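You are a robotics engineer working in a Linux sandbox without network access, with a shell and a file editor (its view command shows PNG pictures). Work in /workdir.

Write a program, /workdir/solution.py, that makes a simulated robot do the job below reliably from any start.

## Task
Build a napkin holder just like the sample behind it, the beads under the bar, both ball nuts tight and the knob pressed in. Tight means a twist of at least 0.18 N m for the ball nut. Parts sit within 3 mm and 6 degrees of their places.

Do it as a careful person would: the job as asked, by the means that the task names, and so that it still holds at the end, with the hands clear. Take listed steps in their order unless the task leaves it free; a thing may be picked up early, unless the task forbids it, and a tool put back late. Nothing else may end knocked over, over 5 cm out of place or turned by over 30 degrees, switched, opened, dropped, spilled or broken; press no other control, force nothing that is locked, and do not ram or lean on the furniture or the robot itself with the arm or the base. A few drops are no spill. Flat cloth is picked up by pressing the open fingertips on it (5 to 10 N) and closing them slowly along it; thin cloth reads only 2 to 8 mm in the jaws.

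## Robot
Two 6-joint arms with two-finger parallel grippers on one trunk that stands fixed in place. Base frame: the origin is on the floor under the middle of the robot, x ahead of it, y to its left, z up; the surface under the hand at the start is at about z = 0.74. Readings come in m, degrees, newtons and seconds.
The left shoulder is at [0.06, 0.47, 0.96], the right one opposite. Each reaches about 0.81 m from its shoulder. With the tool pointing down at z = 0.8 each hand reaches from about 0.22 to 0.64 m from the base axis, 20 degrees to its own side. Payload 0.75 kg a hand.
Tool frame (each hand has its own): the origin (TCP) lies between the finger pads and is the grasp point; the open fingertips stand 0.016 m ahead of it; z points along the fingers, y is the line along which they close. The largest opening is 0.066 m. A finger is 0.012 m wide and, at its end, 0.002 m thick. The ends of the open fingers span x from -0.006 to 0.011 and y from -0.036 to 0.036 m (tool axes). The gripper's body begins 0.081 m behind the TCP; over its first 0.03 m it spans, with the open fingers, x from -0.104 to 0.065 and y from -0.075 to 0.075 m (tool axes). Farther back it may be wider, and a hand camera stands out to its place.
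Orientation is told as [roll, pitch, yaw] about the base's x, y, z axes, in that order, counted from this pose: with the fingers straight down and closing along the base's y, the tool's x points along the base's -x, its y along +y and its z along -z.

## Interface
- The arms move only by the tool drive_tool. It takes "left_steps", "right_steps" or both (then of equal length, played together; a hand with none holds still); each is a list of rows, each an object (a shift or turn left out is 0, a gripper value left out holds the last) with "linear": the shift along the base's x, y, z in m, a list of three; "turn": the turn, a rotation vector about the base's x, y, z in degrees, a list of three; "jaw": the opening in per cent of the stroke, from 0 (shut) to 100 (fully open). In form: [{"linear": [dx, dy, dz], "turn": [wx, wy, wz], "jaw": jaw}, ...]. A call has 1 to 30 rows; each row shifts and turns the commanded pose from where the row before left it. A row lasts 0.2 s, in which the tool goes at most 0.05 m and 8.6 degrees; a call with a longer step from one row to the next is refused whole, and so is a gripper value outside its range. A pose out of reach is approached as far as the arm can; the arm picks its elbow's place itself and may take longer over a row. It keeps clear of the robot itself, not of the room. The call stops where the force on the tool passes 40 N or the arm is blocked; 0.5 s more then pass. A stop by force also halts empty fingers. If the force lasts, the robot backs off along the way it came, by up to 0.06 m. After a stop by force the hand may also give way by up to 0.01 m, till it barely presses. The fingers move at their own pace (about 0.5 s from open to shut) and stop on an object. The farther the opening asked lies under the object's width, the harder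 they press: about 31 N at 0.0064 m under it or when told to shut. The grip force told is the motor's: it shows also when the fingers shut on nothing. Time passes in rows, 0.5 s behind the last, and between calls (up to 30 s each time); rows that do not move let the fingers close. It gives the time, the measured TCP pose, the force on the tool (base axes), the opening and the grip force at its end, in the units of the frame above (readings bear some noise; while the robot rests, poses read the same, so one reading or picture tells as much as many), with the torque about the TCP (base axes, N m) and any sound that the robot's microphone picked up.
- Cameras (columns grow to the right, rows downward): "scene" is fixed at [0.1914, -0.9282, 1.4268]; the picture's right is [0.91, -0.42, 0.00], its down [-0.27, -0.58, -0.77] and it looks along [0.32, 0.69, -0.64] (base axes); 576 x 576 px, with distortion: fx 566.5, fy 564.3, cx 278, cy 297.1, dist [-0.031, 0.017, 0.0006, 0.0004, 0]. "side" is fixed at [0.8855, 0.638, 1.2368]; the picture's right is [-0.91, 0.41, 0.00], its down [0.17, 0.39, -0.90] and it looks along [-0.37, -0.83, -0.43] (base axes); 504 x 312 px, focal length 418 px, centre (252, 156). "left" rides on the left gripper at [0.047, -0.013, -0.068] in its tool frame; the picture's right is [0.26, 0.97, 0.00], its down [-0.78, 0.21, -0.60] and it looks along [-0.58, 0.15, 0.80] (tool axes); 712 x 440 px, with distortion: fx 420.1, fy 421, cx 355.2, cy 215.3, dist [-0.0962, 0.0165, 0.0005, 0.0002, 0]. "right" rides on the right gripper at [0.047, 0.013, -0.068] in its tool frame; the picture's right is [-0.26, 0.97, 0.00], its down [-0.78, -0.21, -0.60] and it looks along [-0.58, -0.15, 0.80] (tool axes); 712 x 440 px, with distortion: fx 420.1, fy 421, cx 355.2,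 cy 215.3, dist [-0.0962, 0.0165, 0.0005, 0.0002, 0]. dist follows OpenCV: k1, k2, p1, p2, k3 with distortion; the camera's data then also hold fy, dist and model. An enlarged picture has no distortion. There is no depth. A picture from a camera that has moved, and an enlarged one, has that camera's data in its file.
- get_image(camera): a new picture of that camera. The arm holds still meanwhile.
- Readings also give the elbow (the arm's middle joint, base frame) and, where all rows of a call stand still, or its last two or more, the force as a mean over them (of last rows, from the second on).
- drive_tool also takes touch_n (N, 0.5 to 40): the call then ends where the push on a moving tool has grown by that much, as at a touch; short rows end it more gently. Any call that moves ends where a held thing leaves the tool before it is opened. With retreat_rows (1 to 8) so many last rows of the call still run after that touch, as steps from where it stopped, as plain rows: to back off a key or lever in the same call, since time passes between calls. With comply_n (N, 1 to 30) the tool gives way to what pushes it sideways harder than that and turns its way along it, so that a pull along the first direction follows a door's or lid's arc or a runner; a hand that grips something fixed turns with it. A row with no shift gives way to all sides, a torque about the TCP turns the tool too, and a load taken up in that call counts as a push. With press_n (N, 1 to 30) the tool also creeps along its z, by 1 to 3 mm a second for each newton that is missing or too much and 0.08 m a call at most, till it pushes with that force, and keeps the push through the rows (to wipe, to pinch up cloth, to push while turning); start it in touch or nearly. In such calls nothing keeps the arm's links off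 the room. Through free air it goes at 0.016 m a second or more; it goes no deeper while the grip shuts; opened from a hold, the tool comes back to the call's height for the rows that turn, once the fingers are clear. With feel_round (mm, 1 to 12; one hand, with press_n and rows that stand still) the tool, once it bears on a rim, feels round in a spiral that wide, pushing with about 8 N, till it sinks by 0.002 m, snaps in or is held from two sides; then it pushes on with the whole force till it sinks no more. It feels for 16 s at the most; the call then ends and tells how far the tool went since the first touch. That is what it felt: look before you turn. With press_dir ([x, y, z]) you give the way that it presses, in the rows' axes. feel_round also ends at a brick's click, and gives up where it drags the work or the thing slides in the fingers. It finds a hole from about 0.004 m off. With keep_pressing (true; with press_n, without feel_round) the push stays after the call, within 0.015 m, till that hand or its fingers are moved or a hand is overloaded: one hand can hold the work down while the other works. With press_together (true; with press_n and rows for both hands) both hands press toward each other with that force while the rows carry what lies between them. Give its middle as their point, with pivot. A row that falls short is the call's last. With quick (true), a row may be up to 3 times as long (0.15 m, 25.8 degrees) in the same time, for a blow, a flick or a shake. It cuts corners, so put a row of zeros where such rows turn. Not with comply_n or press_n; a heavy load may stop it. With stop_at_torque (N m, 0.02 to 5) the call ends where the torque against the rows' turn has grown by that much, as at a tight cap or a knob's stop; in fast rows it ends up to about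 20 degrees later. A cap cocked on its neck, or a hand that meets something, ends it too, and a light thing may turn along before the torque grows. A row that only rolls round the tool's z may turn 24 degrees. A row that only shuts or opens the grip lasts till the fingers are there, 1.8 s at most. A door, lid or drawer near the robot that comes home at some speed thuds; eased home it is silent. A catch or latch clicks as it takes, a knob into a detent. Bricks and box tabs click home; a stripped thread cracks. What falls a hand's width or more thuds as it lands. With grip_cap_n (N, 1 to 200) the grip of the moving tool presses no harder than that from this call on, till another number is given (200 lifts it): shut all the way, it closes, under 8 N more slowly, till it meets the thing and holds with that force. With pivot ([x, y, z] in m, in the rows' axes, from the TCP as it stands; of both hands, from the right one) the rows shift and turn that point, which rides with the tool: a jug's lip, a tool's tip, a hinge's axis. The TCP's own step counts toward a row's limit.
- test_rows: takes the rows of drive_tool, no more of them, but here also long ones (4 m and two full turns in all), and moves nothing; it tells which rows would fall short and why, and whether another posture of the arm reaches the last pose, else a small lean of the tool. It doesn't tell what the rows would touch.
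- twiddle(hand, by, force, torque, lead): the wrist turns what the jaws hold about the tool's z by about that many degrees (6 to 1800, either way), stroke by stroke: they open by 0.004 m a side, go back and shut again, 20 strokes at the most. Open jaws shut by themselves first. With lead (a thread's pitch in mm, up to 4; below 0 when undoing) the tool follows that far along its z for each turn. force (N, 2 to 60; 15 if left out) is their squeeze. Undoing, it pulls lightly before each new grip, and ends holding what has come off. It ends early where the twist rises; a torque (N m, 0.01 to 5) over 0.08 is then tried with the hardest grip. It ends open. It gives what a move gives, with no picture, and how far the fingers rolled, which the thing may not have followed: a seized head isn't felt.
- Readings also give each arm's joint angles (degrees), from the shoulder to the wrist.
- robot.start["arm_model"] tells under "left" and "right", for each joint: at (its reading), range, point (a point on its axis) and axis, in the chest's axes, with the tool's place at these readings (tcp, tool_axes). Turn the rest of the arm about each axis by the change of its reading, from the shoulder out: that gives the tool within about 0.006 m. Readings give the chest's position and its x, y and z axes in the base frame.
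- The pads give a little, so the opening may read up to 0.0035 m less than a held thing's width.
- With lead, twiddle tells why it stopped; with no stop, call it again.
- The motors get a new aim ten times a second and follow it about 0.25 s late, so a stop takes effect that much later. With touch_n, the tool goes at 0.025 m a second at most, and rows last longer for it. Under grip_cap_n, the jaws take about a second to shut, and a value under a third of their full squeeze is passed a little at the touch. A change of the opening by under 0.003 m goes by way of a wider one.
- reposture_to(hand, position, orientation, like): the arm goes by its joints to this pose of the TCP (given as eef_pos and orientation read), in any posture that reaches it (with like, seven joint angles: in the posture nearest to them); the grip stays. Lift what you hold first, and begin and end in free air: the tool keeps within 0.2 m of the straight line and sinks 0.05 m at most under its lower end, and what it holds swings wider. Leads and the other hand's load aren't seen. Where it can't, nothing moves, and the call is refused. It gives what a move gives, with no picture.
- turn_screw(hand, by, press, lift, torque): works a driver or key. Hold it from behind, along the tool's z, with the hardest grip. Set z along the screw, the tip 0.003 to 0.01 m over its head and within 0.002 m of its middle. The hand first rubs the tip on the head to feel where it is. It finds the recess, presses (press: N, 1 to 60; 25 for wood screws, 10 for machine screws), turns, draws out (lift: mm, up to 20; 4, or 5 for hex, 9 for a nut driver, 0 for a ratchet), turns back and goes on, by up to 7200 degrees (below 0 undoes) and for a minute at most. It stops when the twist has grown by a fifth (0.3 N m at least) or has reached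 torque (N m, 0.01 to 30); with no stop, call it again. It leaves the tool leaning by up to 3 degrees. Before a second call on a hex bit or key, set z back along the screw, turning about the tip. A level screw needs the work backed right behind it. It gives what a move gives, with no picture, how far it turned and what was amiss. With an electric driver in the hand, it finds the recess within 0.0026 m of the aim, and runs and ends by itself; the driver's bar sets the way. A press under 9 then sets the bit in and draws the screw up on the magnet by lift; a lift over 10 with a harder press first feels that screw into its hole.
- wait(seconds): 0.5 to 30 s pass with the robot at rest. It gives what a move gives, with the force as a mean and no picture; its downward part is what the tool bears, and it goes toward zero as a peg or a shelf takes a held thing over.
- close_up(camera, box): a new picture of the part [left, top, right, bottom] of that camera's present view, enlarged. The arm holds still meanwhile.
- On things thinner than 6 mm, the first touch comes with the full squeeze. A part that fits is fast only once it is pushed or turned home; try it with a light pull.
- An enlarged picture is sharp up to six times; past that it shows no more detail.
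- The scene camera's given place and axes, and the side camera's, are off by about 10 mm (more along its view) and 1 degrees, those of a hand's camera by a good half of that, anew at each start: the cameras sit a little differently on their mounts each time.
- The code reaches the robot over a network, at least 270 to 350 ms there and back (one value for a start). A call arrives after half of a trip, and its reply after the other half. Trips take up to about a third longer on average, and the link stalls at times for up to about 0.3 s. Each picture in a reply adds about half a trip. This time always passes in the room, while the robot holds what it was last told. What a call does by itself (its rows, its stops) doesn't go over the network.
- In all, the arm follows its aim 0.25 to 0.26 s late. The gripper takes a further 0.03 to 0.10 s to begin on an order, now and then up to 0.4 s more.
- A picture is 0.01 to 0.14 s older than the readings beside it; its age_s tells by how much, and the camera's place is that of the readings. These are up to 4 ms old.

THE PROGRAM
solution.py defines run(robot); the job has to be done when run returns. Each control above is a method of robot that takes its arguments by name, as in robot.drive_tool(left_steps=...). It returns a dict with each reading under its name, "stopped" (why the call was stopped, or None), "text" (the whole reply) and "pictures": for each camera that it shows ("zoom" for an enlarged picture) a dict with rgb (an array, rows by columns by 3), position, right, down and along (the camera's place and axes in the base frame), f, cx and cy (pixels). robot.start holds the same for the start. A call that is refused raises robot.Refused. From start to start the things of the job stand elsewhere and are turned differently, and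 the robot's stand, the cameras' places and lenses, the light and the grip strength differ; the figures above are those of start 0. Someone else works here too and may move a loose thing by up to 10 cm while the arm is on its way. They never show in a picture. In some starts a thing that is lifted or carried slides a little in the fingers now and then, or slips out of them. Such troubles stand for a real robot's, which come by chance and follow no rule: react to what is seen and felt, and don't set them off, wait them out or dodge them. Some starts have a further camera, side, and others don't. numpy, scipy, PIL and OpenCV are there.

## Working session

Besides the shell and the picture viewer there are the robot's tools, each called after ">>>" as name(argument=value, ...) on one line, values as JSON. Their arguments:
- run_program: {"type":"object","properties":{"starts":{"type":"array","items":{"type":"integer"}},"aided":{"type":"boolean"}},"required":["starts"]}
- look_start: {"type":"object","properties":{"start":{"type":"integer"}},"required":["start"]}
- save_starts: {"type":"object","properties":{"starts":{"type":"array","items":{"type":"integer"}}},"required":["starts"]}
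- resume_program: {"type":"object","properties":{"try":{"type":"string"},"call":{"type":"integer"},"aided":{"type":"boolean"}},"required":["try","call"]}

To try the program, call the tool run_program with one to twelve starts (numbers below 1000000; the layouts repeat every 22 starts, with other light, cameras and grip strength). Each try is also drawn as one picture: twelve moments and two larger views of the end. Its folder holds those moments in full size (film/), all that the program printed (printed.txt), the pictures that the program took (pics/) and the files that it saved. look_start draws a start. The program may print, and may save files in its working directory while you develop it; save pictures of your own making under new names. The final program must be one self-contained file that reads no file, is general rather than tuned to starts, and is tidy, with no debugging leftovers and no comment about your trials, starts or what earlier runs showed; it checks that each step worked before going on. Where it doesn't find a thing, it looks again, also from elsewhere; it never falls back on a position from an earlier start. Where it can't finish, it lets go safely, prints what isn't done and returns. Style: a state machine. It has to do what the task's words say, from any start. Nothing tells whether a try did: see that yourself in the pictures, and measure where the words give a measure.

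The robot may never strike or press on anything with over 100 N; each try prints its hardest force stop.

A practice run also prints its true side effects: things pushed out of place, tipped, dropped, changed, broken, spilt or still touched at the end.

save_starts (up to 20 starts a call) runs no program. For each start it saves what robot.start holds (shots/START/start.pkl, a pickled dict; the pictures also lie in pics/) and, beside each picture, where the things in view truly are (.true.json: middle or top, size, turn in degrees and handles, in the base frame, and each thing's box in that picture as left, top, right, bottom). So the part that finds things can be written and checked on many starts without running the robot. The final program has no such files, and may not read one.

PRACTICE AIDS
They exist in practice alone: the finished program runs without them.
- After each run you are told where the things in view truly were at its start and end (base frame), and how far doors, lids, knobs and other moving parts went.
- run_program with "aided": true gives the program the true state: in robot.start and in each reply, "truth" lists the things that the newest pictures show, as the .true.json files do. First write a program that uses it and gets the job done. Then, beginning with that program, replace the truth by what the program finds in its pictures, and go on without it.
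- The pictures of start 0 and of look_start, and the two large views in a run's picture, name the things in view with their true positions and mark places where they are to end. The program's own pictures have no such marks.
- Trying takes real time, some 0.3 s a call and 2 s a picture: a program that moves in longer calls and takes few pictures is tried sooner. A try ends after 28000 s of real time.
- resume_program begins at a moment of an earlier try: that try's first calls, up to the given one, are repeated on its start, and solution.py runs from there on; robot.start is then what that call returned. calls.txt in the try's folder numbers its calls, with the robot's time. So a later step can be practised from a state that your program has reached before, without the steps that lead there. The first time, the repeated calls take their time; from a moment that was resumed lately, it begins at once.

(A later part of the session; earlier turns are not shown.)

```bash
cd /workdir; wc -l src/*.py; diff -rq src bak/src_028; cat tools/build.sh; cat src/b_vision.py
```

```text
   171 src/a_geometry.py
   486 src/b_vision.py
   128 src/c_shapes.py
    73 src/d_calibration.py
   146 src/dev_log.py
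   239 src/e_arm.py
   154 src/f_kit.py
   205 src/g_world.py
   121 src/h_finding.py
   287 src/i_eyes.py
   321 src/j_planner.py
   476 src/k_hands.py
   327 src/l_job.py
  3134 total
#!/bin/bash
# build.sh [dev file]: without an argument, the final program
cd /workdir
if [ -z "$1" ]; then cat src/[a-z]_*.py > solution.py; else cat src/[a-z]_*.py src/dev_log.py "$@" > solution.py; fi
python3 -c "import ast;ast.parse(open('/workdir/solution.py').read())"


# ---------------------------------------------------------------- shapes


def box_corners(low, high):
    return np.array([[x, y, z] for x in (low[0], high[0]) for y in (low[1], high[1]) for z in (low[2], high[2])], float)


class Shape:
    """What a camera can see of a rigid thing: sharp edges, round surfaces, and convex solids that hide what lies behind."""

    def __init__(self):
        self.edges = np.zeros((0, 4, 3))      # point, tangent, and the normals of the two faces that meet there
        self.darker = np.zeros((0, 3))        # the side on which an edge is known to be the darker
        self.rounds = []                      # (axis position, rows of radius, height, radial and axial normal)
        self.balls = []                       # (centre, radius, lowest z, highest z)
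        self.solids = []                      # corner points of convex pieces
        self._planes = self._radius = None

    def _add(self, points, tangents, first, second, darker=0.0):
        rows = np.stack([np.broadcast_to(a, points.shape) for a in (points, tangents, first, second)], 1)
        self.edges = np.concatenate([self.edges, rows])
        self.darker = np.concatenate([self.darker, np.broadcast_to(darker, points.shape)])
        return self

    def line(self, a, b, first, second, step=0.002, darker=0.0):
        a, b = np.asarray(a, float), np.asarray(b, float)
        n = max(2, int(norm(b - a) / step))
        return self._add(a + np.outer((np.arange(n) + 0.5) / n, b - a), unit(b - a), first, second, darker)

    def circle(self, centre, radius, facing=1, hole=False, dark=True, n=20):
        a = np.arange(n) * 2 * math.pi / n
        out = np.c_[np.cos(a), np.sin(a), np.zeros(n)]
        return self._add(centre + out * radius, np.cross(UP, out), UP * facing, UP * facing if hole else out,
                         -out if hole and dark else 0.0)

    def rim(self, z, radius, first, second, n=40):
        """A circle about z where two faces meet; their normals are given as at the circle's point on the x axis."""
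        a = np.arange(n) * 2 * math.pi / n
        out = np.c_[np.cos(a), np.sin(a), np.zeros(n)]
        return self._add(out * radius + UP * z, np.cross(UP, out), *(unit(out * f[0] + UP * f[2]) for f in (first, second)))

    def box(self, low, high, bottom=True, step=0.002, solid=True):
        ends = np.array([low, high], float)
        axes = np.eye(3)
        for k in range(3):
            i, j = (k + 1) % 3, (k + 2) % 3
            for si in (0, 1):
                for sj in (0, 1):
                    a, b = ends.copy()
                    a[i] = b[i] = ends[si, i]
                    a[j] = b[j] = ends[sj, j]
                    if bottom or k == 2 or a[2] > ends[0, 2]:
                        self.line(a, b, axes[i] * (2 * si - 1), axes[j] * (2 * sj - 1), step)
        if solid:
            self.solids.append(box_corners(low, high))
        return self

    def round(self, profile, at=(0, 0, 0), step=0.001):
        """A surface turned about z through the profile's (radius, height) points, from the bottom up."""
        profile = np.array(profile, float)
        for a, b in zip(profile, profile[1:]):
            n = max(1, int(norm(b - a) / step))
            outward = unit(vec(b[1] - a[1], a[0] - b[0]))
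            rows = np.c_[a + np.outer((np.arange(n) + 0.5) / n, b - a), np.tile(outward, (n, 1))]
            if self.rounds and np.array_equal(self.rounds[-1][0], at):
                rows = np.vstack([self.rounds.pop()[1], rows])
            self.rounds.append((np.array(at, float), rows))
        return self

    def ball(self, centre, radius, low=-1.0, high=1.0):
        self.balls.append((np.array(centre, float), radius, low, high))
        return self

    def post(self, radius, low, high, at=(0, 0, 0), top_radius=None):
        """A round solid about z."""
        a = np.arange(10) * math.pi / 5
        ring = np.c_[np.cos(a), np.sin(a), np.zeros(10)]
        self.solids.append(np.vstack([ring * radius + UP * low, ring * (top_radius or radius) + UP * high]) + at)
        return self

    def radius(self):
        if self._radius is None:
            self._radius = np.linalg.norm(np.vstack(self.solids or [np.zeros(3)]), axis=1).max()
        return self._radius

    def planes(self):
        if self._planes is None:
            self._planes = [np.unique(np.round(ConvexHull(s).equations, 6), axis=0) for s in self.solids]
        return self._planes

    def outline(self, eye):
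        """Points on the contours seen from eye, the normals across them, and whether the darker side is known."""
        P, tangent, first, second = self.edges.transpose(1, 0, 2)
        look = unit(eye - P)
        front = np.maximum((first * look).sum(1), (second * look).sum(1)) > 0.08
        across = unit(np.cross(tangent, look))
        across *= np.where((across * (first + second)).sum(1) < 0, -1, 1)[:, None]
        points, normals, signs = [P[front]], [across[front]], [-np.sign((across * self.darker).sum(1))[front]]
        for at, rows in self.rounds:
            e = eye - at
            r, z, nr, nz = rows.T
            c = (nr * r + nz * (z - e[2])) / (nr * norm(e[:2]) + 1e-9)
            seen = np.abs(c) < 1
            for side in (-1, 1):
                a = math.atan2(e[1], e[0]) + side * np.arccos(c[seen])
                out = np.c_[np.cos(a), np.sin(a), np.zeros(len(a))]
                points.append(at + out * r[seen, None] + np.outer(z[seen], UP))
                normals.append(out * nr[seen, None] + np.outer(nz[seen], UP))
        for centre, radius, low, high in self.balls:
            d = eye - centre
            u = unit(np.cross(d, vec(0.31, 0.53, 0.79)))
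            a = np.arange(64) * math.pi / 32
            s = radius / norm(d)
            out = (np.outer(np.cos(a), u) + np.outer(np.sin(a), np.cross(unit(d), u))) * math.sqrt(max(0, 1 - s * s)) + unit(d) * s
            on = centre + out * radius
            keep = (on[:, 2] > low) & (on[:, 2] < high)
            points.append(on[keep])
            normals.append(out[keep])
        points, normals = np.vstack(points), np.vstack(normals)
        return points, normals, np.r_[signs[0], np.zeros(len(points) - len(signs[0]))]

    def hides(self, eye, points, margin, clear=0.0015):
        """Which points are out of eye's sight behind the solids, these grown by margin."""
        hidden = np.zeros(len(points), bool)
        rays = points - eye
        length = np.linalg.norm(rays, axis=1)
        for corners, planes in zip(self.solids, self.planes()):
            centre = corners.mean(0) - eye
            near = np.flatnonzero(centre @ centre - (rays @ centre / length) ** 2
                                  < (np.linalg.norm(corners - eye - centre, axis=1).max() + abs(margin)) ** 2)
            if not len(near):
                continue
            rate = rays[near] @ planes[:, :3].T
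            rate[np.abs(rate) < 1e-12] = 1e-12
            t = (margin - planes[:, 3] - planes[:, :3] @ eye) / rate
            enter = np.where(rate < 0, t, -np.inf).max(1)
            leave = np.where(rate > 0, t, np.inf).min(1)
            hidden[near] |= (enter < leave) & (leave > 0) & (enter < 1 - (clear + 2 * max(margin, 0)) / length[near])
        return hidden


# ---------------------------------------------------------------- pictures

TRUST = 0.15    # neighbouring contour points share their errors, so each counts as this much of a measurement


class View:
    """A picture and the pose of the camera that took it."""

    def __init__(self, picture):
        self.rgb = np.ascontiguousarray(picture["rgb"])
        self.height, self.width = self.rgb.shape[:2]
        self.f = vec(picture["f"], picture.get("fy") or picture["f"])
        self.centre = vec(picture["cx"], picture["cy"])
        self.dist = np.array(picture["dist"] if picture.get("dist") is not None else np.zeros(5), float)
        u, _, vt = np.linalg.svd(np.c_[picture["right"], picture["down"], picture["along"]])
        self.T = pose(picture["position"], u @ vt)
        self.blind = np.zeros((self.height, self.width), bool)
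        self.marks, self._maps, self._hues = [], {}, None

    def smooth(self):
        return cv2.GaussianBlur(self.rgb.astype(np.float32), (0, 0), 0.7)

    def pixels(self, local):
        """Where points given in the camera's axes fall in the picture."""
        xy = local[:, :2] / np.maximum(local[:, 2:], 1e-3)
        if self.dist.any():
            k1, k2, p1, p2, k3 = self.dist
            x, y = xy.T
            r2 = np.minimum(x * x + y * y, 2.0)
            xy = xy * (1 + r2 * (k1 + r2 * (k2 + r2 * k3)))[:, None] + np.c_[
                2 * p1 * x * y + p2 * (r2 + 2 * x * x), p1 * (r2 + 2 * y * y) + 2 * p2 * x * y]
        return xy * self.f + self.centre

    def project(self, points):
        return self.pixels(apply(inv(self.T), np.atleast_2d(points)))

    def rays(self, pixels):
        K = np.array([[self.f[0], 0, self.centre[0]], [0, self.f[1], self.centre[1]], [0, 0, 1]])
        xy = cv2.undistortPoints(np.asarray(pixels, float).reshape(-1, 1, 2), K, self.dist)[:, 0]
        return unit(np.c_[xy, np.ones(len(xy))]) @ self.T[:3, :3].T

    def on_level(self, pixels, z):
        rays = self.rays(pixels)
        return self.T[:3, 3] + rays * ((z - self.T[2, 3]) / rays[:, 2])[:, None]

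    def shows(self, pixels, border=3):
        inside = ((pixels >= border) & (pixels < (self.width - border - 1, self.height - border - 1))).all(1)
        u, v = np.round(pixels[inside]).astype(int).T
        inside[inside] = ~self.blind[v, u]
        return inside

    def sample(self, pixels):
        grid = np.asarray(pixels, np.float32)
        flat = grid.ndim == 2
        grid = grid[:, None] if flat else grid
        values = cv2.remap(self.smooth, grid[..., 0], grid[..., 1], cv2.INTER_LINEAR, borderMode=cv2.BORDER_REPLICATE)
        return values[:, 0] if flat else values

    def edge_maps(self, step):
        """How surely an edge of each of eight directions lies near each place, on a grid of step pixels."""
        if step not in self._maps:
            self._maps[step] = edge_maps(self.smooth, step)
        return self._maps[step]

    def hues(self):
        """For each pixel the logarithms of its brightness over the picture's, of red over green and of green over blue."""
        if self._hues is None:
            red, green, blue = np.log(self.smooth + 4).transpose(2, 0, 1)
            light = (red + green + blue) / 3
            self._hues = np.dstack([light - np.median(light[::5, ::5][~self.blind[::5, ::5]]), red - green, green - blue])
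        return self._hues

    def tinted(self, tint):
        """Which pixels have hues between one of the tint's pairs of lower and upper bounds."""
        if tint not in self._maps:
            self._maps[tint] = np.any([cv2.inRange(self.hues(), *bounds) for bounds in zip(tint[::2], tint[1::2])], 0) & ~self.blind
        return self._maps[tint]

    def covered(self, solids, T):
        """Which pixels these convex solids cover."""
        mask = np.zeros(self.blind.shape, np.uint8)
        for corners in solids:
            local = apply(inv(self.T) @ T, corners)
            if local[:, 2].min() < 0.05:
                local = np.vstack([(local + share * (local[:, None] - local)).reshape(-1, 3) for share in (0, 0.25, 0.5)])
            local = local[local[:, 2] > 0.008]
            if len(local):
                cv2.fillConvexPoly(mask, cv2.convexHull(np.clip(self.pixels(local), -9999, 9999).round().astype(np.int32)), 1)
        return mask > 0


def contrast(change, level):
    """The strength of a colour change relative to the brightness around it; a change of hue counts the more."""
    relative = change / (level + 14)
    grey = relative.mean(-1)
    return np.sqrt(grey ** 2 + 2.0 * ((relative - grey[..., None]) ** 2).sum(-1)), grey


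def edge_maps(image, step):
    level = cv2.blur(image, (7, 7))
    gx, gy = (cv2.Sobel(image, cv2.CV_32F, i, 1 - i, scale=1 / 8) / (level + 14) for i in (1, 0))
    gx, gy = (np.dstack([g.mean(2), 1.4 * (g - g.mean(2, keepdims=True))]) for g in (gx, gy))
    xx, yy, xy = (gx * gx).sum(2), (gy * gy).sum(2), (gx * gy).sum(2)
    strength = np.sqrt(xx + yy)
    strength = np.maximum(strength - cv2.blur(strength, (9, 9)), 0)
    strength = strength ** 2 / (strength ** 2 + 0.02 ** 2)
    direction = np.arctan2(2 * xy, xx - yy)
    maps = []
    for k in range(8):
        layer = strength * np.maximum(np.cos(direction - k * math.pi / 4), 0) ** 2
        layer = cv2.dilate(layer.astype(np.float32), np.ones((step | 1, step | 1), np.uint8))
        maps.append(cv2.GaussianBlur(layer, (0, 0), 0.5 * step)[::step, ::step])
    return np.array(maps)


class Fit:
    """The result of matching shapes to a picture."""

    def __init__(self, T, information, support, count, cost, pull=np.zeros(6), pixels=()):
        self.T, self.information, self.support, self.count, self.cost = T, information, support, count, cost
        self.pull, self.pixels, self.worth = pull, pixels, 0.0

    def measurement(self):
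        """The pose that the picture alone tells, and its covariance."""
        covariance = np.linalg.inv(self.information + np.linalg.inv(spread(0.05, 30)))
        return nudged(self.T, covariance @ self.pull), covariance / TRUST

    @property
    def merit(self):
        return (self.support - 0.35) * self.count - self.cost


def contour(view, members, T, others=(), spacing=4.0, whole=False):
    """The visible contour of members (shape, pose within T): points in T's axes, pixel normals, darker sides, owners."""
    to_camera = inv(view.T) @ T
    eye = inv(to_camera)[:3, 3]
    rows = []
    for owner, (shape, M) in enumerate(members):
        P, N, sign = shape.outline(apply(inv(M), eye))
        rows.append(np.c_[apply(M, P), N @ M[:3, :3].T, sign, np.full(len(P), owner)])
    rows = np.vstack(rows)
    local = apply(to_camera, rows[:, :3])
    pixels = view.pixels(local)
    keep = (local[:, 2] > 0.02) & (whole or view.shows(pixels))
    rows, local, pixels = rows[keep], local[keep], pixels[keep]
    normals = unit((rows[:, 3:6] @ to_camera[:3, :3].T)[:, :2])
    cell = np.c_[pixels // spacing, np.arctan2(normals[:, 1], normals[:, 0]) // 0.8] @ vec(1e6, 1e2, 1)
    keep = np.sort(np.unique(cell, return_index=True)[1])
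    rows, normals = rows[keep], normals[keep]
    hidden = np.zeros(len(rows), bool)
    for shape, M in members:
        hidden |= shape.hides(apply(inv(M), eye), apply(inv(M), rows[:, :3]), -0.0003)
    for shape, M, margin in others:
        back = inv(M) @ T
        hidden |= shape.hides(apply(back, eye), apply(back, rows[:, :3]), margin)
    return rows[~hidden, :3], normals[~hidden], rows[~hidden, 6], rows[~hidden, 7].astype(int)


def edge_candidates(view, pixels, normals, signs, reach):
    """Offsets along each normal at which the picture has an edge, and how much each is to be believed."""
    offsets = np.arange(-reach - 4, reach + 5, dtype=np.float32)
    line = pixels[:, None] + normals[:, None] * offsets[None, :, None]
    along = np.c_[-normals[:, 1], normals[:, 0]][:, None] * 0.9
    ahead, behind = view.sample(line + along), view.sample(line - along)
    colours = (view.sample(line) + ahead + behind) / 3
    level = cv2.blur(colours, (7, 1))[:, 1:-1]
    strength, grey = contrast((colours[:, 2:] - colours[:, :-2]) / 2, level)
    sideways = contrast((ahead - behind)[:, 1:-1] / 1.8, level)[0]
    left, mid, right = strength[:, 2:-4], strength[:, 3:-3], strength[:, 4:-2]
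    sharp = np.maximum(mid - np.minimum(strength[:, :-6], strength[:, 6:]), 0)
    belief = sharp ** 2 / (sharp ** 2 + 0.018 ** 2) * (0.6 + 0.4 * np.tanh(sharp / 0.1))
    belief *= (mid >= left) & (mid > right) & (grey[:, 3:-3] * signs[:, None] >= 0) & (sideways[:, 3:-3] < 0.8 * mid)
    belief *= view.shows(line[:, 4:-4].reshape(-1, 2), 1).reshape(belief.shape)
    return offsets[4:-4] + 0.5 * (left - right) / np.minimum(left - 2 * mid + right, -1e-9) * (belief > 0), belief


def pixel_rates(view, T, points, normals):
    """How far each point moves along its pixel normal as T is nudged."""
    world = apply(T, points)
    local = apply(inv(view.T), world)
    pixels = view.pixels(local)
    rate = np.stack([((view.pixels(local + axis * 1e-5) - pixels) * normals).sum(1) / 1e-5 for axis in np.eye(3)], 1)
    rate = rate @ view.T[:3, :3].T
    return pixels, np.c_[rate, np.cross(world - T[:3, 3], rate)]


def refine(view, members, T, prior, covariance, others=(), reaches=(9, 5, 3), spacing=4.0):
    """Slide the members' pose from T onto the picture's edges, held by a prior pose with that covariance.

    Blur makes dark things look thin and pale ones fat, so a swelling of the whole outline is fitted along with the pose."""
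    precision = block_diag(np.linalg.inv(covariance), 1 / 0.6 ** 2)
    result = Fit(T, np.zeros((6, 6)), 0.0, 0, 0.0)
    for reach in reaches:
        points, normals, signs, _ = contour(view, members, T, others, spacing)
        if len(points) < 6:
            return result
        pixels, J = pixel_rates(view, T, points, normals)
        offsets, belief = edge_candidates(view, pixels, normals, signs, reach)
        J, away, step = np.c_[J, np.ones(len(J))], np.r_[difference(T, prior), 0], np.zeros(7)
        for width in np.geomspace(reach * 0.6, max(0.8, reach * 0.22), 6):
            miss = offsets - (J @ step)[:, None]
            like = belief * np.exp(-0.5 * (miss / width) ** 2)
            total = like.sum(1)
            weight = total / (total + 0.15) / (width ** 2 + 0.5)
            information = (J * weight[:, None]).T @ J
            pull = J.T @ (weight * (like * miss).sum(1) / (total + 1e-9))
            step += np.linalg.solve(information + precision, pull - precision @ (away + step))
        T = nudged(T, step[:6])
        close = (belief * np.exp(-0.5 * ((offsets - (J @ step)[:, None]) / 1.2) ** 2)).max(1)
        away = np.r_[difference(T, prior), step[6]]
        information -= np.outer(information[6], information[6]) / (information[6, 6] + precision[6, 6])
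        result = Fit(T, information[:6, :6], float(np.minimum(close / 0.6, 1).mean()), len(points),
                     0.5 * away @ precision @ away, (precision @ away)[:6], pixels)
    return result


def search(view, members, T, covariance, others=(), most=3, step=3):
    """Poses near T at which the members' contour, shifted, turned and scaled as a whole, lies on the picture's edges."""
    points, normals, _, _ = contour(view, members, T, others, 7.0)
    if len(points) < 6:
        return []
    pick = np.linspace(0, len(points) - 1, min(len(points), 160)).astype(int)
    points, normals = points[pick], normals[pick]
    pixels, Ju = pixel_rates(view, T, points, vec(1, 0))
    Jv = pixel_rates(view, T, points, vec(0, 1))[1]
    J = np.stack([Ju, Jv], 1)
    mean = J.mean(0)
    root = np.linalg.cholesky(covariance)
    _, spread, modes = np.linalg.svd((J - mean).reshape(-1, 6) @ root / math.sqrt(len(points)), full_matrices=False)
    shift_covariance = mean @ covariance @ mean.T + np.eye(2)
    span = np.minimum(np.ceil(3 * np.sqrt(np.diag(shift_covariance)) / step).astype(int), 40)
    maps = np.pad(view.edge_maps(step), ((0, 0), (90, 90), (90, 90)))
    layer = np.round(np.arctan2(normals[:, 1], normals[:, 0]) / (math.pi / 8)).astype(int) % 8
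    windows = np.lib.stride_tricks.sliding_window_view(maps, (2 * span[1] + 1, 2 * span[0] + 1), (1, 2))
    shifts = np.stack(np.meshgrid(np.arange(-span[0], span[0] + 1), np.arange(-span[1], span[1] + 1)), -1) * step
    penalty = 0.004 * np.einsum("...i,ij,...j", shifts, np.linalg.inv(shift_covariance), shifts)
    counts = [min(int(2.2 * s / (1.1 * step) + 0.5), limit) for s, limit in zip(spread, (4, 3, 1))]
    found = []
    for amounts in itertools.product(*(np.linspace(-2.2, 2.2, 2 * n + 1) if n else [0.0] for n in counts)):
        bend = root @ (modes[:3].T @ amounts)
        moved = pixels + (J - mean) @ bend
        u, v = np.clip(np.round(moved / step).astype(int) + 90 - span, 0, np.array(windows.shape[2:0:-1]) - 1).T
        score = windows[layer, v, u].mean(0) - penalty - 0.004 * np.dot(amounts, amounts)
        best = np.unravel_index(score.argmax(), score.shape)
        found.append((score[best], moved + shifts[best]))
    poses, taken = [], []
    for _, moved in sorted(found, key=lambda item: -item[0]):
        if all(np.abs(moved - other).mean() > 1.5 * step for other in taken):
            taken.append(moved)
            guess = T
            for _ in range(2):
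                now = view.project(apply(guess, points))
                A = J.reshape(-1, 6) / 4
                guess = nudged(guess, np.linalg.solve(A.T @ A + np.linalg.inv(covariance), A.T @ (moved - now).ravel() / 4
                                                      - np.linalg.solve(covariance, difference(guess, T))))
            poses.append(guess)
            if len(poses) == most:
                break
    return poses


def locate(view, members, T, covariance, others=(), wide=True):
    """The pose near T that best explains the picture."""
    guesses = [T] + (search(view, members, T, covariance, others) if wide else [])
    fits = [refine(view, members, guess, T, covariance, others, (7, 4), 6.0) for guess in guesses]
    return refine(view, members, max(fits, key=lambda fit: fit.merit).T, T, covariance, others, (3, 3), 3.0)


def spread(shift, turn, about=None, T=None):
    """A covariance of nudges from their sizes in m and degrees; with about, T turns about that point instead."""
    C = np.diag(np.r_[np.broadcast_to(shift, 3), np.broadcast_to(turn, 3) * DEG] ** 2)
    return C if about is None else carried(C, about, T[:3, 3])


def lever(start, end):
    """Maps a nudge about the point start to the same motion as a nudge about the point end."""
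    A = np.eye(6)
    A[:3, 3:] = np.cross(np.eye(3), end - start).T
    return A


def carried(covariance, start, end):
    return lever(start, end) @ covariance @ lever(start, end).T


def overhead(views, low, high, grain):
    """Pictures from one eye, the later over the earlier, redrawn as one that looks straight down between two corners."""
    eye, level = views[0].T[:3, 3], (low[2] + high[2]) / 2
    rows, columns = np.ceil((high - low)[:2] / grain / 8).astype(int)
    x, y = np.meshgrid(*(high[i] - (np.arange(n) * 8 + 3.5) * grain for i, n in enumerate((rows, columns))), indexing="ij")
    rgb, seen = np.zeros((rows * 8, columns * 8, 3), np.uint8), np.zeros((rows * 8, columns * 8), bool)
    for view in views:
        grid = view.project(np.c_[x.ravel(), y.ravel(), np.full(x.size, level)]).reshape(rows, columns, 2)
        grid = cv2.resize(np.clip(grid, -9999, 9999).astype(np.float32), None, fx=8, fy=8, interpolation=cv2.INTER_LINEAR)
        clear = np.pad(~view.blind[2:-2, 2:-2], 2).astype(np.uint8)
        clear = cv2.remap(clear, grid, None, cv2.INTER_NEAREST) > 0
        if seen.any() and not clear.any():
            continue
        drawn = cv2.remap(view.rgb, grid, None, cv2.INTER_LINEAR, borderMode=cv2.BORDER_REPLICATE)
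        both = (clear & seen)[::4, ::4]
        if both.any():
            drawn = cv2.convertScaleAbs(drawn, alpha=float(np.median((rgb[::4, ::4, 1][both] + 0.5) / (drawn[::4, ::4, 1][both] + 0.5))))
        np.copyto(rgb, drawn, where=(clear if seen.any() else ~seen)[..., None])
        seen |= clear
    flat = View({"rgb": rgb, "f": (eye[2] - level) / grain, "cx": (high[1] - eye[1]) / grain, "cy": (high[0] - eye[0]) / grain,
                 "position": eye, "right": (0, -1, 0), "down": (-1, 0, 0), "along": -UP})
    flat.blind = ~seen
    return flat


def sweep(view, members, poses, gate, most, step=2, block=128):
    """Slide the members, in each of the poses, over an overhead view; the best places as (score, pixel, index of the pose)."""
    gate = gate[::step, ::step]
    score, which = np.zeros(gate.shape, np.float32), np.zeros(gate.shape, int)
    border, maps = 130, None
    for top, left in itertools.product(range(0, gate.shape[0], block), range(0, gate.shape[1], block)):
        v, u = np.nonzero(gate[top:top + block, left:left + block])
        if not len(v):
            continue
        if maps is None:
            maps = np.pad((view.edge_maps(step) * 255).astype(np.uint8), ((0, 0), (border, border), (border, border)))
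        v0, v1, u0, u1 = top + v.min(), top + v.max() + 1, left + u.min(), left + u.max() + 1
        middle = vec(u0 + u1, v0 + v1) * step / 2
        for index, T in enumerate(poses):
            T = pose(view.on_level(middle, T[2, 3])[0], T[:3, :3])
            points, normals, _, _ = contour(view, members, T, (), 1.5 * step, whole=True)
            pick = np.linspace(0, len(points) - 1, min(len(points), 140)).astype(int)
            cells = np.clip(np.round((view.project(apply(T, points[pick])) - middle) / step), -border, border).astype(int) + border
            layers = np.round(np.arctan2(normals[pick, 1], normals[pick, 0]) / (math.pi / 8)).astype(int) % 8
            total = np.zeros((v1 - v0, u1 - u0), np.uint16)
            for layer, (du, dv) in zip(layers, cells):
                total += maps[layer, v0 + dv:v1 + dv, u0 + du:u1 + du]
            total = total / (255.0 * len(pick))
            better = total > score[v0:v1, u0:u1]
            score[v0:v1, u0:u1][better], which[v0:v1, u0:u1][better] = total[better], index
    score *= gate
    found = []
    while len(found) < most and score.max() > 0.15:
        v, u = np.unravel_index(score.argmax(), score.shape)
        found.append((float(score[v, u]), vec(u, v) * step, which[v, u]))
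        cv2.circle(score, (int(u), int(v)), 5, 0, -1)
    return found
```

```bash
cd /workdir; cat src/f_kit.py src/g_world.py
```

```text
# ---------------------------------------------------------------- kinds of parts

TEAL = (-2.5, -3.0, -0.6), (1.5, -0.22, 0.4)        # bounds on the hues of View.hues
BRASS = (-1.8, 0.05, 0.52), (1.5, 0.8, 3.0), (0.5, -0.05, 0.28), (2.0, 0.25, 3.0)
PALE = (-0.7, 0.08, 0.1), (1.2, 0.42, 0.58)
DARK = (-3.0, 0.06, -0.1), (-0.2, 0.55, 0.4)
WALNUT = (-1.5, 0.1, -0.1), (0.05, 0.5, 0.3)
GREY_GREEN = (-0.4, -0.16, -0.15), (1.0, 0.1, 0.24)

TIP = mm(3.1, 0, 16)                                # the middle of the fingertips' ends, in the tool's axes
ON_SIDE = rot_x(math.pi / 2)
HALF_TURNS = [np.eye(3), rot_z(math.pi), rot_x(math.pi), rot_y(math.pi)]


def turns(step, over=360):
    return [rot_z(a * DEG) for a in range(0, over, step)]


class Grasp:
    """A way to pinch a part: the tool's pose T in the part's axes, the width there, and the gap left beside it when open.

    With a fitting grasp the part can be put in its place. A skewed one turns into its plain one as the fingers shut."""

    def __init__(self, T, width, cost=0.0, fitting=True, gap=4 * MM, plain=None):
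        self.T, self.width, self.cost, self.fitting, self.gap, self.plain = T, width, cost, fitting, gap, plain or self


def pinch(width, floor, tilt, along=0, cost=0.0, fitting=True, frame=np.eye(3), skews=()):
    """Grasps that close along the frame's y, tilted along its x, with the fingers' lowest corner at the height floor."""
    t = tilt * DEG
    T = pose(mm(along + 3.5 * math.sin(t), 0, floor + 5 * abs(math.sin(t))), tool_axes(0, t)) @ pose(-TIP)
    plain = Grasp(pose(R=frame) @ T, width * MM, cost + ((tilt - 6) / 35) ** 2, fitting)
    grasps, middle = [plain], pose(mm(along, 0, floor + 4))
    for yaw, lean in skews:
        skewed = shifted(middle @ pose(R=rot_z(yaw * DEG) @ rot_x(lean * DEG)) @ inv(middle) @ T, mm(0, 0, 0.1 * abs(lean)))
        grasps.append(Grasp(pose(R=frame) @ skewed, plain.width, abs(yaw) / 10 + abs(lean) / 5, fitting,
                            (4 + 0.1 * abs(yaw) + 0.08 * abs(lean)) * MM, plain))
    return grasps


class Kind:
    """What is known of a sort of part: its looks, the turns that leave it the same, how it can lie and be held."""

    def __init__(self, name, shape, tint, alike, rests, grasps, stands=True):
        self.name, self.shape, self.tint, self.grasps, self.stands = name, shape, tint, sum(grasps, []), stands
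        self.alike = np.array([pose(R=R) for R in alike])
        self.rests = [pose(mm(0, 0, height), R) for R, height in rests]
        corners = np.vstack(shape.solids)
        self.low, self.high = corners.min(0), corners.max(0)
        self.length, self.depth = float((self.high - self.low).max()), -self.low[2]
        self.round = len(alike) > 4
        steps = [np.linspace(a, b, math.ceil((b - a) / 0.014) + 1) for a, b in zip(self.low, self.high)]
        self.bulk = np.array(list(itertools.product(*steps)))

    def resting(self, rests):
        """These rests, turned about the vertical in steps so fine that one of them matches."""
        step = 3 if self.length > 0.1 else 6 if self.length > 0.05 else 15
        poses = []
        for rest in rests:
            over = step if self.round and abs(rest[2, 2]) > 0.99 else 360 if len(self.alike) == 24 else 180
            poses += [pose(R=R) @ rest for R in turns(step, over)]
        return poses


def ring_kind(name, tint, shape, radius, half_height, floor):
    grasps = [pinch(2 * radius, floor + raised, tilt, cost=0.5 * raised)
              for tilt in (-45, -30, -15, 0, 8, 16, 24, 32, 45, 60) for raised in (0, 1.5)]
    grasps += [pinch(2 * radius, floor + raised, tilt, fitting=False) for tilt in (-90, -75, 75, 90) for raised in (0, 2)]
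    grasps += [pinch(2 * half_height, -2, tilt, along, 1.0, False, ON_SIDE) for tilt in (0, 20) for along in (-3, 0, 3)]
    return Kind(name, shape, tint, [R @ F for R in turns(15) for F in HALF_TURNS[::2]],
                [(np.eye(3), half_height), (ON_SIDE, radius)], grasps)


def strip_kind(name, tint, shape, half_width, places):
    skews = sorted({(yaw * k, lean * j) for yaw, lean in ((12, 0), (24, 0), (0, 8), (0, 15), (15, 8), (24, 15))
                    for k in (-1, 1) for j in (-1, 1)})
    grasps = [pinch(2 * half_width, -4.5, tilt, along, (along / 25) ** 2 * 0.5, abs(along) <= 22, skews=skews * (tilt > 10))
              for tilt in (-15, 0, 10, 20, 30, 38) for along in places]
    grasps += [pinch(2 * half_width, -1.5, tilt, along, 1.5 + (along / 25) ** 2 * 0.5, abs(along) <= 22)
               for tilt in (0, 15) for along in places]
    grasps += [pinch(12, 2, tilt, along, (along / 25) ** 2 * 0.5, False, ON_SIDE) for tilt in (0, 15, 30) for along in places]
    return Kind(name, shape, tint, HALF_TURNS, [(np.eye(3), 6), (ON_SIDE, half_width)], grasps)


def spindle_kind(name, tint):
    grasps = [pinch(13, floor, tilt, cost=cost + 1.5 * (tilt < -9)) for floor, cost in ((-3, 0.0), (7, 0.3), (22.5, 1.2))
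              for tilt in (-55, -40, -8, 0, 6, 12, 18, 28, 40, 55)]
    return Kind(name, spindle_shape(), tint, [R @ F for R in turns(15) for F in HALF_TURNS[::2]], [(ON_SIDE, 6.5)],
                grasps, stands=False)


BEAD = ring_kind("bead", TEAL, bead_shape(), 9.4, 6, -4.5)
COLLAR = ring_kind("collar", BRASS, collar_shape(), 8, 4, -2.8)
BAR = strip_kind("bar", TEAL, bar_shape(), 12, (-84, -55, -22, 0, 22, 55, 84))
RAIL = strip_kind("rail", PALE, rail_shape(), 11, (-68, -45, -18, 0, 18, 45, 68))
DARK_SPINDLE = spindle_kind("dark spindle", DARK)
PALE_SPINDLE = spindle_kind("pale spindle", PALE)
PLATE = Kind("name plate", plate_shape(), PALE, HALF_TURNS[:2], [(np.eye(3), 14), (ON_SIDE, 3)],
             [pinch(6, 2, tilt, along, (along / 20) ** 2 * 0.5, skews=[(0, lean) for lean in (-26, -21, -16, -11, -6, 6, 11, 16, 21, 26)])
              for tilt in (-15, 0, 10, 20, 30, 40, 50) for along in (-28, -14, 0, 14, 28)])
NUT = Kind("ball nut", nut_shape(), DARK, turns(15), [(np.eye(3), 12.5)],
           [pinch(25, -7, 0, along=-3.1)] + [pinch(25, -7, tilt, fitting=False) for tilt in (-15, 12, 24, 35)])
KNOB = Kind("knob", knob_shape(), BRASS, turns(15), [(np.eye(3), 0), (rot_x(100 * DEG), 7.5), (rot_x(math.pi), 23)],
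            [pinch(22, 12, tilt, cost=1.5 * (tilt < 0)) for tilt in (-50, -35, -15, 0, 8, 16, 24, 35, 50)], stands=False)
SPINDLES = (DARK_SPINDLE, PALE_SPINDLE)


# ---------------------------------------------------------------- the holder


class Seat:
    """A place for a part in a fixture. Going down, the part first meets something at the first of the heights entries."""

    def __init__(self, kind, local, entries, push):
        self.kind, self.local, self.entries, self.push = kind, local, mm(*entries), push
        self.fixture, self.part, self.failures = None, None, 0
        self.snug = self.fast = False       # whether the part has been felt to meet its stop, and felt or heard to be fast
        self.done = False                   # whether it has been seen to be in place

    @property
    def T(self):
        return self.fixture.T @ self.local


def holder_seats(spindle_kinds):
    """The holder's seats in the order of work; the spindles' kinds are listed hole by hole."""
    def on_rods(kind, height, entries, push, R=None):
        return [Seat(kind, pose((x, 0, height * MM), R), entries, push) for x in (-ROD_X, ROD_X)]
    holes = [(x, y, 30 * MM) for x in (-ROD_X, ROD_X) for y in HOLES_Y]
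    return [on_rods(BEAD, 6, [91.5], 0),
            [Seat(BAR, pose(mm(0, 0, 18)), [79.5], 0)],
            [Seat(kind, pose(hole), [10.5], 14) for kind, hole in zip(spindle_kinds, holes)],
            [Seat(PLATE, pose((0, SLOT_Y, 17.8 * MM)), [8], 20)],
            on_rods(RAIL, 66, [31.5, 10.5], 30, rot_z(math.pi / 2)),
            on_rods(COLLAR, 76, [19.5], 0),
            on_rods(NUT, 92.5, [11.5], 0),
            [Seat(KNOB, pose(mm(0, 0, 24)), [8], 28)]]


def rack_seats():
    sockets = [Seat(PALE_SPINDLE, pose(mm(x, y, 30)), [10.5], 0) for x in (-30, 40) for y in (-84, -28, 28, 84)]
    return sockets + [Seat(PLATE, pose(mm(110, 0, 17.8), rot_z(math.pi / 2)), [8], 0)]


SLOT = slot_shape()
BASE_MEMBERS = [(base_shape(), SAME), (SLOT, pose((0, SLOT_Y, 0)))]
TRAY_MEMBERS = [(block_shape(150, 120, 16), SAME)]
RACK_MEMBERS = TRAY_MEMBERS + [(SLOT, pose(mm(110, 0, 0), rot_z(math.pi / 2)))] + [
    (peg_shape(), pose(mm(-105, y, 0))) for y in (-84, -28, 28, 84)]
ON_PLINTH = pose(mm(0, 0, 20), rot_z(-35 * DEG))
SAMPLE_MEMBERS = [(block_shape(123, 128, 40), SAME)] + [(shape, ON_PLINTH @ M) for shape, M in BASE_MEMBERS + [
    (seat.kind.shape, seat.local) for group in holder_seats(SPINDLES * 4) for seat in group]]


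# ---------------------------------------------------------------- what stands on the table

AREA = vec(0.12, -0.86, TABLE_Z), vec(1.12, 0.62, TRAY_Z)


class Fixture:
    """A thing that stands flat on the table; its place is part of the belief. Its origin is the middle of its top."""

    def __init__(self, name, belief, members, level, tint, loose):
        self.name, self.belief, self.members, self.level, self.tint, self.loose = name, belief, members, level, tint, loose

    @property
    def found(self):
        return self.name in self.belief.slots

    @property
    def T(self):
        return level_pose(self.belief[self.name], self.level)

    @property
    def corners(self):
        return apply(self.T, self.members[0][0].solids[0][[1, 3, 7, 5]])


class Part:
    """A part that lies loose, sits in a seat, or is held; unseen, it has no pose."""

    def __init__(self, kind):
        self.kind, self.members = kind, [(kind.shape, SAME)]
        self.local, self.seat, self.arm = None, None, None
        self.grasp, self.failed = None, []      # how it is held, and the arms and grasps with which something went wrong
        self.last_seen, self.sought, self.shoves = None, False, 0

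    def lose(self):
        self.last_seen, self.sought = self.T[:3, 3], False
        self.move(None)

    def move(self, T, seat=None, arm=None):
        if self.seat:
            self.seat.part, self.seat.done = None, False
            self.seat.fast &= seat is self.seat
        if self.arm:
            self.arm.held = None
        self.seat, self.arm = seat, arm
        self.local = inv(seat.fixture.T) @ T if seat else inv(arm.T) @ T if arm else T
        if seat:
            seat.part = self
        if arm:
            arm.held = self

    @property
    def T(self):
        return self.seat.fixture.T @ self.local if self.seat else self.arm.T @ self.local if self.arm else self.local

    @property
    def done(self):
        return bool(self.seat and self.seat.done)


def nearest_rest(kind, T):
    """The way of lying that is nearest to the pose, and the direction in the part that would then point up."""
    options = [(rest, up) for rest in kind.rests for up in kind.alike[:, :3, :3] @ rest[2, :3]]
    return max(options, key=lambda option: option[1] @ T[2, :3])


class Relief:
    """The height of things over the table, in mm on a grid of 1 mm."""

    def __init__(self, things, ground=None):
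        size = np.round((AREA[1] - AREA[0])[:2] / MM).astype(int)
        self.heights = {0: ground.heights[0].copy() if ground else np.zeros(size, np.uint8)}
        for thing in things:
            for shape, M in thing.members:
                self.add(shape, thing.T @ M)

    def add(self, shape, T):
        grid = self.heights[0]
        for corners, planes in zip(shape.solids, shape.planes()):
            cells = (apply(T, corners) - AREA[0])[:, :2] / MM
            low, high = np.clip([np.floor(cells.min(0)), np.ceil(cells.max(0))], 0, grid.shape).astype(int)
            x, y = (AREA[0][i] + (np.arange(low[i], high[i]) + 0.5) * MM - T[i, 3] for i in (0, 1))
            top, bottom = np.full((len(x), len(y)), 1.0), np.full((len(x), len(y)), -1.0)
            for (nx, ny, nz), offset in zip(planes[:, :3] @ T[:3, :3].T, planes[:, 3]):
                z = -(nx * x[:, None] + ny * y[None, :] + offset) / (nz if abs(nz) > 1e-6 else 1e-6)
                top, bottom = (top, np.maximum(bottom, z)) if nz < -1e-6 else (np.minimum(top, z), bottom)
            height = np.where(top > bottom, np.clip(np.round((top + T[2, 3] - TABLE_Z) / MM), 0, 255), 0)
            window = grid[low[0]:high[0], low[1]:high[1]]
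            np.maximum(window, height.astype(np.uint8), out=window)

    def grown(self, margin):
        if margin not in self.heights:
            step = min(margin, 2 - margin % 2)
            kernel = cv2.getStructuringElement(cv2.MORPH_RECT if margin % 8 in (1, 6) else cv2.MORPH_ELLIPSE, (2 * step + 1,) * 2)
            self.heights[margin] = cv2.dilate(self.grown(margin - step), kernel)
        return self.heights[margin]

    def cells(self, points):
        size = self.heights[0].shape
        x, y = (np.clip(((points[..., i] - AREA[0][i]) * 1000).astype(np.int32), 0, size[i] - 1) for i in (0, 1))
        return x * size[1] + y

    def top(self, points, margin=0):
        """The highest level within margin mm of each point."""
        return TABLE_Z + self.grown(margin).take(self.cells(points)) * MM

    def rooms(self, points, *margins):
        """For each margin, how far the lowest of each set of points is above what stands within so many mm of it."""
        cells, heights = self.cells(points), ((points[..., 2] - TABLE_Z) / MM).astype(np.float32)
        return [(heights - self.grown(margin).take(cells)).min(-1) * MM for margin in margins]

    def lay(self, kind, T):
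        """The pose in which a part comes to rest if lowered from T; a long one may lean on an edge."""
        rest, up = nearest_rest(kind, T)
        level = pose(T[:3, 3], turn_between(T[:3, :3] @ up, UP) @ T[:3, :3])
        if kind.length < 0.08:
            ring = np.array([T[:3, 3] + 5 * MM * heading(a) for a in range(7)])
            return shifted(level, UP * (np.median(self.top(ring)) + rest[2, 3] - T[2, 3]))
        steps = [np.linspace(a + 0.0005, b - 0.0005, math.ceil((b - a) / 0.003)) for a, b in zip(kind.low, kind.high)]
        steps[np.abs(up).argmax()] = [0.0]
        sole, laid = np.array(list(itertools.product(*steps))) - up * rest[2, 3], level
        for _ in range(2):
            points = apply(laid, sole)
            plane = linprog((0, 0, 1), -np.c_[points[:, :2] - points[:, :2].mean(0), np.ones(len(points))], -self.top(points),
                            bounds=[(-1, 1), (-1, 1), (0, 2)]).x
            normal = unit(vec(-plane[0], -plane[1], 1))
            laid = pose((T[0, 3], T[1, 3], plane[2] + rest[2, 3] * normal[2]), turn_between(UP, normal) @ level[:3, :3])
        return laid


class World:
    """The fixtures, the parts and their seats."""

    def __init__(self, belief):
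        self.base = Fixture("base", belief, BASE_MEMBERS, BASE_Z, WALNUT, vec(0.4 * MM, 0.4 * MM, 0.2 * DEG))
        still = vec(0.1 * MM, 0.1 * MM, 0.03 * DEG)
        self.rack = Fixture("rack", belief, RACK_MEMBERS, TRAY_Z, GREY_GREEN, still)
        self.tray = Fixture("tray", belief, TRAY_MEMBERS, TRAY_Z, GREY_GREEN, still)
        self.sample = Fixture("sample", belief, SAMPLE_MEMBERS, PLINTH_Z, TEAL, still)
        self.fixtures = [self.base, self.rack, self.tray, self.sample]
        self.stores = rack_seats()
        for seat in self.stores:
            seat.fixture = self.rack
        self.stages, self.parts, self.outline = [], [], None

    def lay_out(self, spindle_kinds):
        self.stages = holder_seats(spindle_kinds)
        for seat in self.seats:
            seat.fixture = self.base
        self.parts = [Part(seat.kind) for seat in self.seats]
        self.outline = ConvexHull(np.vstack([fixture.corners for fixture in self.fixtures])[:, :2]).equations

    @property
    def seats(self):
        return [seat for stage in self.stages for seat in stage]

    @property
    def stage(self):
        """The seats that are to be filled next."""
        return next(([seat for seat in stage if not seat.done] for stage in self.stages if not all(seat.done for seat in stage)), [])

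    @property
    def missing(self):
        """The parts whose places are not known, and which are needed next or have not been searched for."""
        return [part for part in self.parts if part.local is None
                and (not part.sought or any(seat.kind is part.kind for seat in self.stage))]

    def dressed(self, fixture):
        """The shapes of a fixture with the parts that sit in it; the rack's are all taken to be there until parts are known."""
        seats = [seat for seat in self.stores + self.seats if seat.fixture is fixture and (seat.part or not self.parts)]
        return fixture.members + [(seat.kind.shape, seat.local) for seat in seats]

    def things(self, *without):
        """All that stands on the table at a known place."""
        known = [fixture for fixture in self.fixtures if fixture.found]
        known += [part for part in self.parts if part.local is not None and not part.arm]
        return [thing for thing in known if thing not in without]

    def screens(self, view, T, size, *without):
        """The shapes that may hide, from the view, some of what is within size of T."""
        eye = view.T[:3, 3]
        sight, distance = unit(T[:3, 3] - eye), norm(T[:3, 3] - eye)
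        found = []
        for thing in self.things(*without) + [part for part in self.parts if part.arm and part not in without]:
            for shape, M in thing.members:
                M = thing.T @ M
                offset = M[:3, 3] - eye
                if norm(np.cross(offset, sight)) < shape.radius() + size * min(1.0, (offset @ sight + shape.radius()) / distance):
                    found.append((shape, M, 0.0015 if isinstance(thing, Part) else -0.001))
        return found

    def landmarks(self, view, fixture):
        """The shapes by which a fixture is known, the parts pressed into it included, and those that may hide them."""
        fixed = [seat for seat in self.seats if seat.fixture is fixture and seat.done and seat.push and not seat.failures]
        return (fixture.members + [(seat.kind.shape, seat.local) for seat in fixed],
                self.screens(view, fixture.T, 0.2, fixture, *(seat.part for seat in fixed)))

    def off_base(self, points):
        """How far points lie outside the base's outline."""
        return (np.abs(apply(inv(self.base.T), points))[..., :2] - mm(100, 80)).max(-1)

    def beyond(self, points):
        """How far points lie outside the outline of the fixtures, within which there surely is table."""
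        return (points[..., :2] @ self.outline[:, :2].T + self.outline[:, 2]).max(-1)
```

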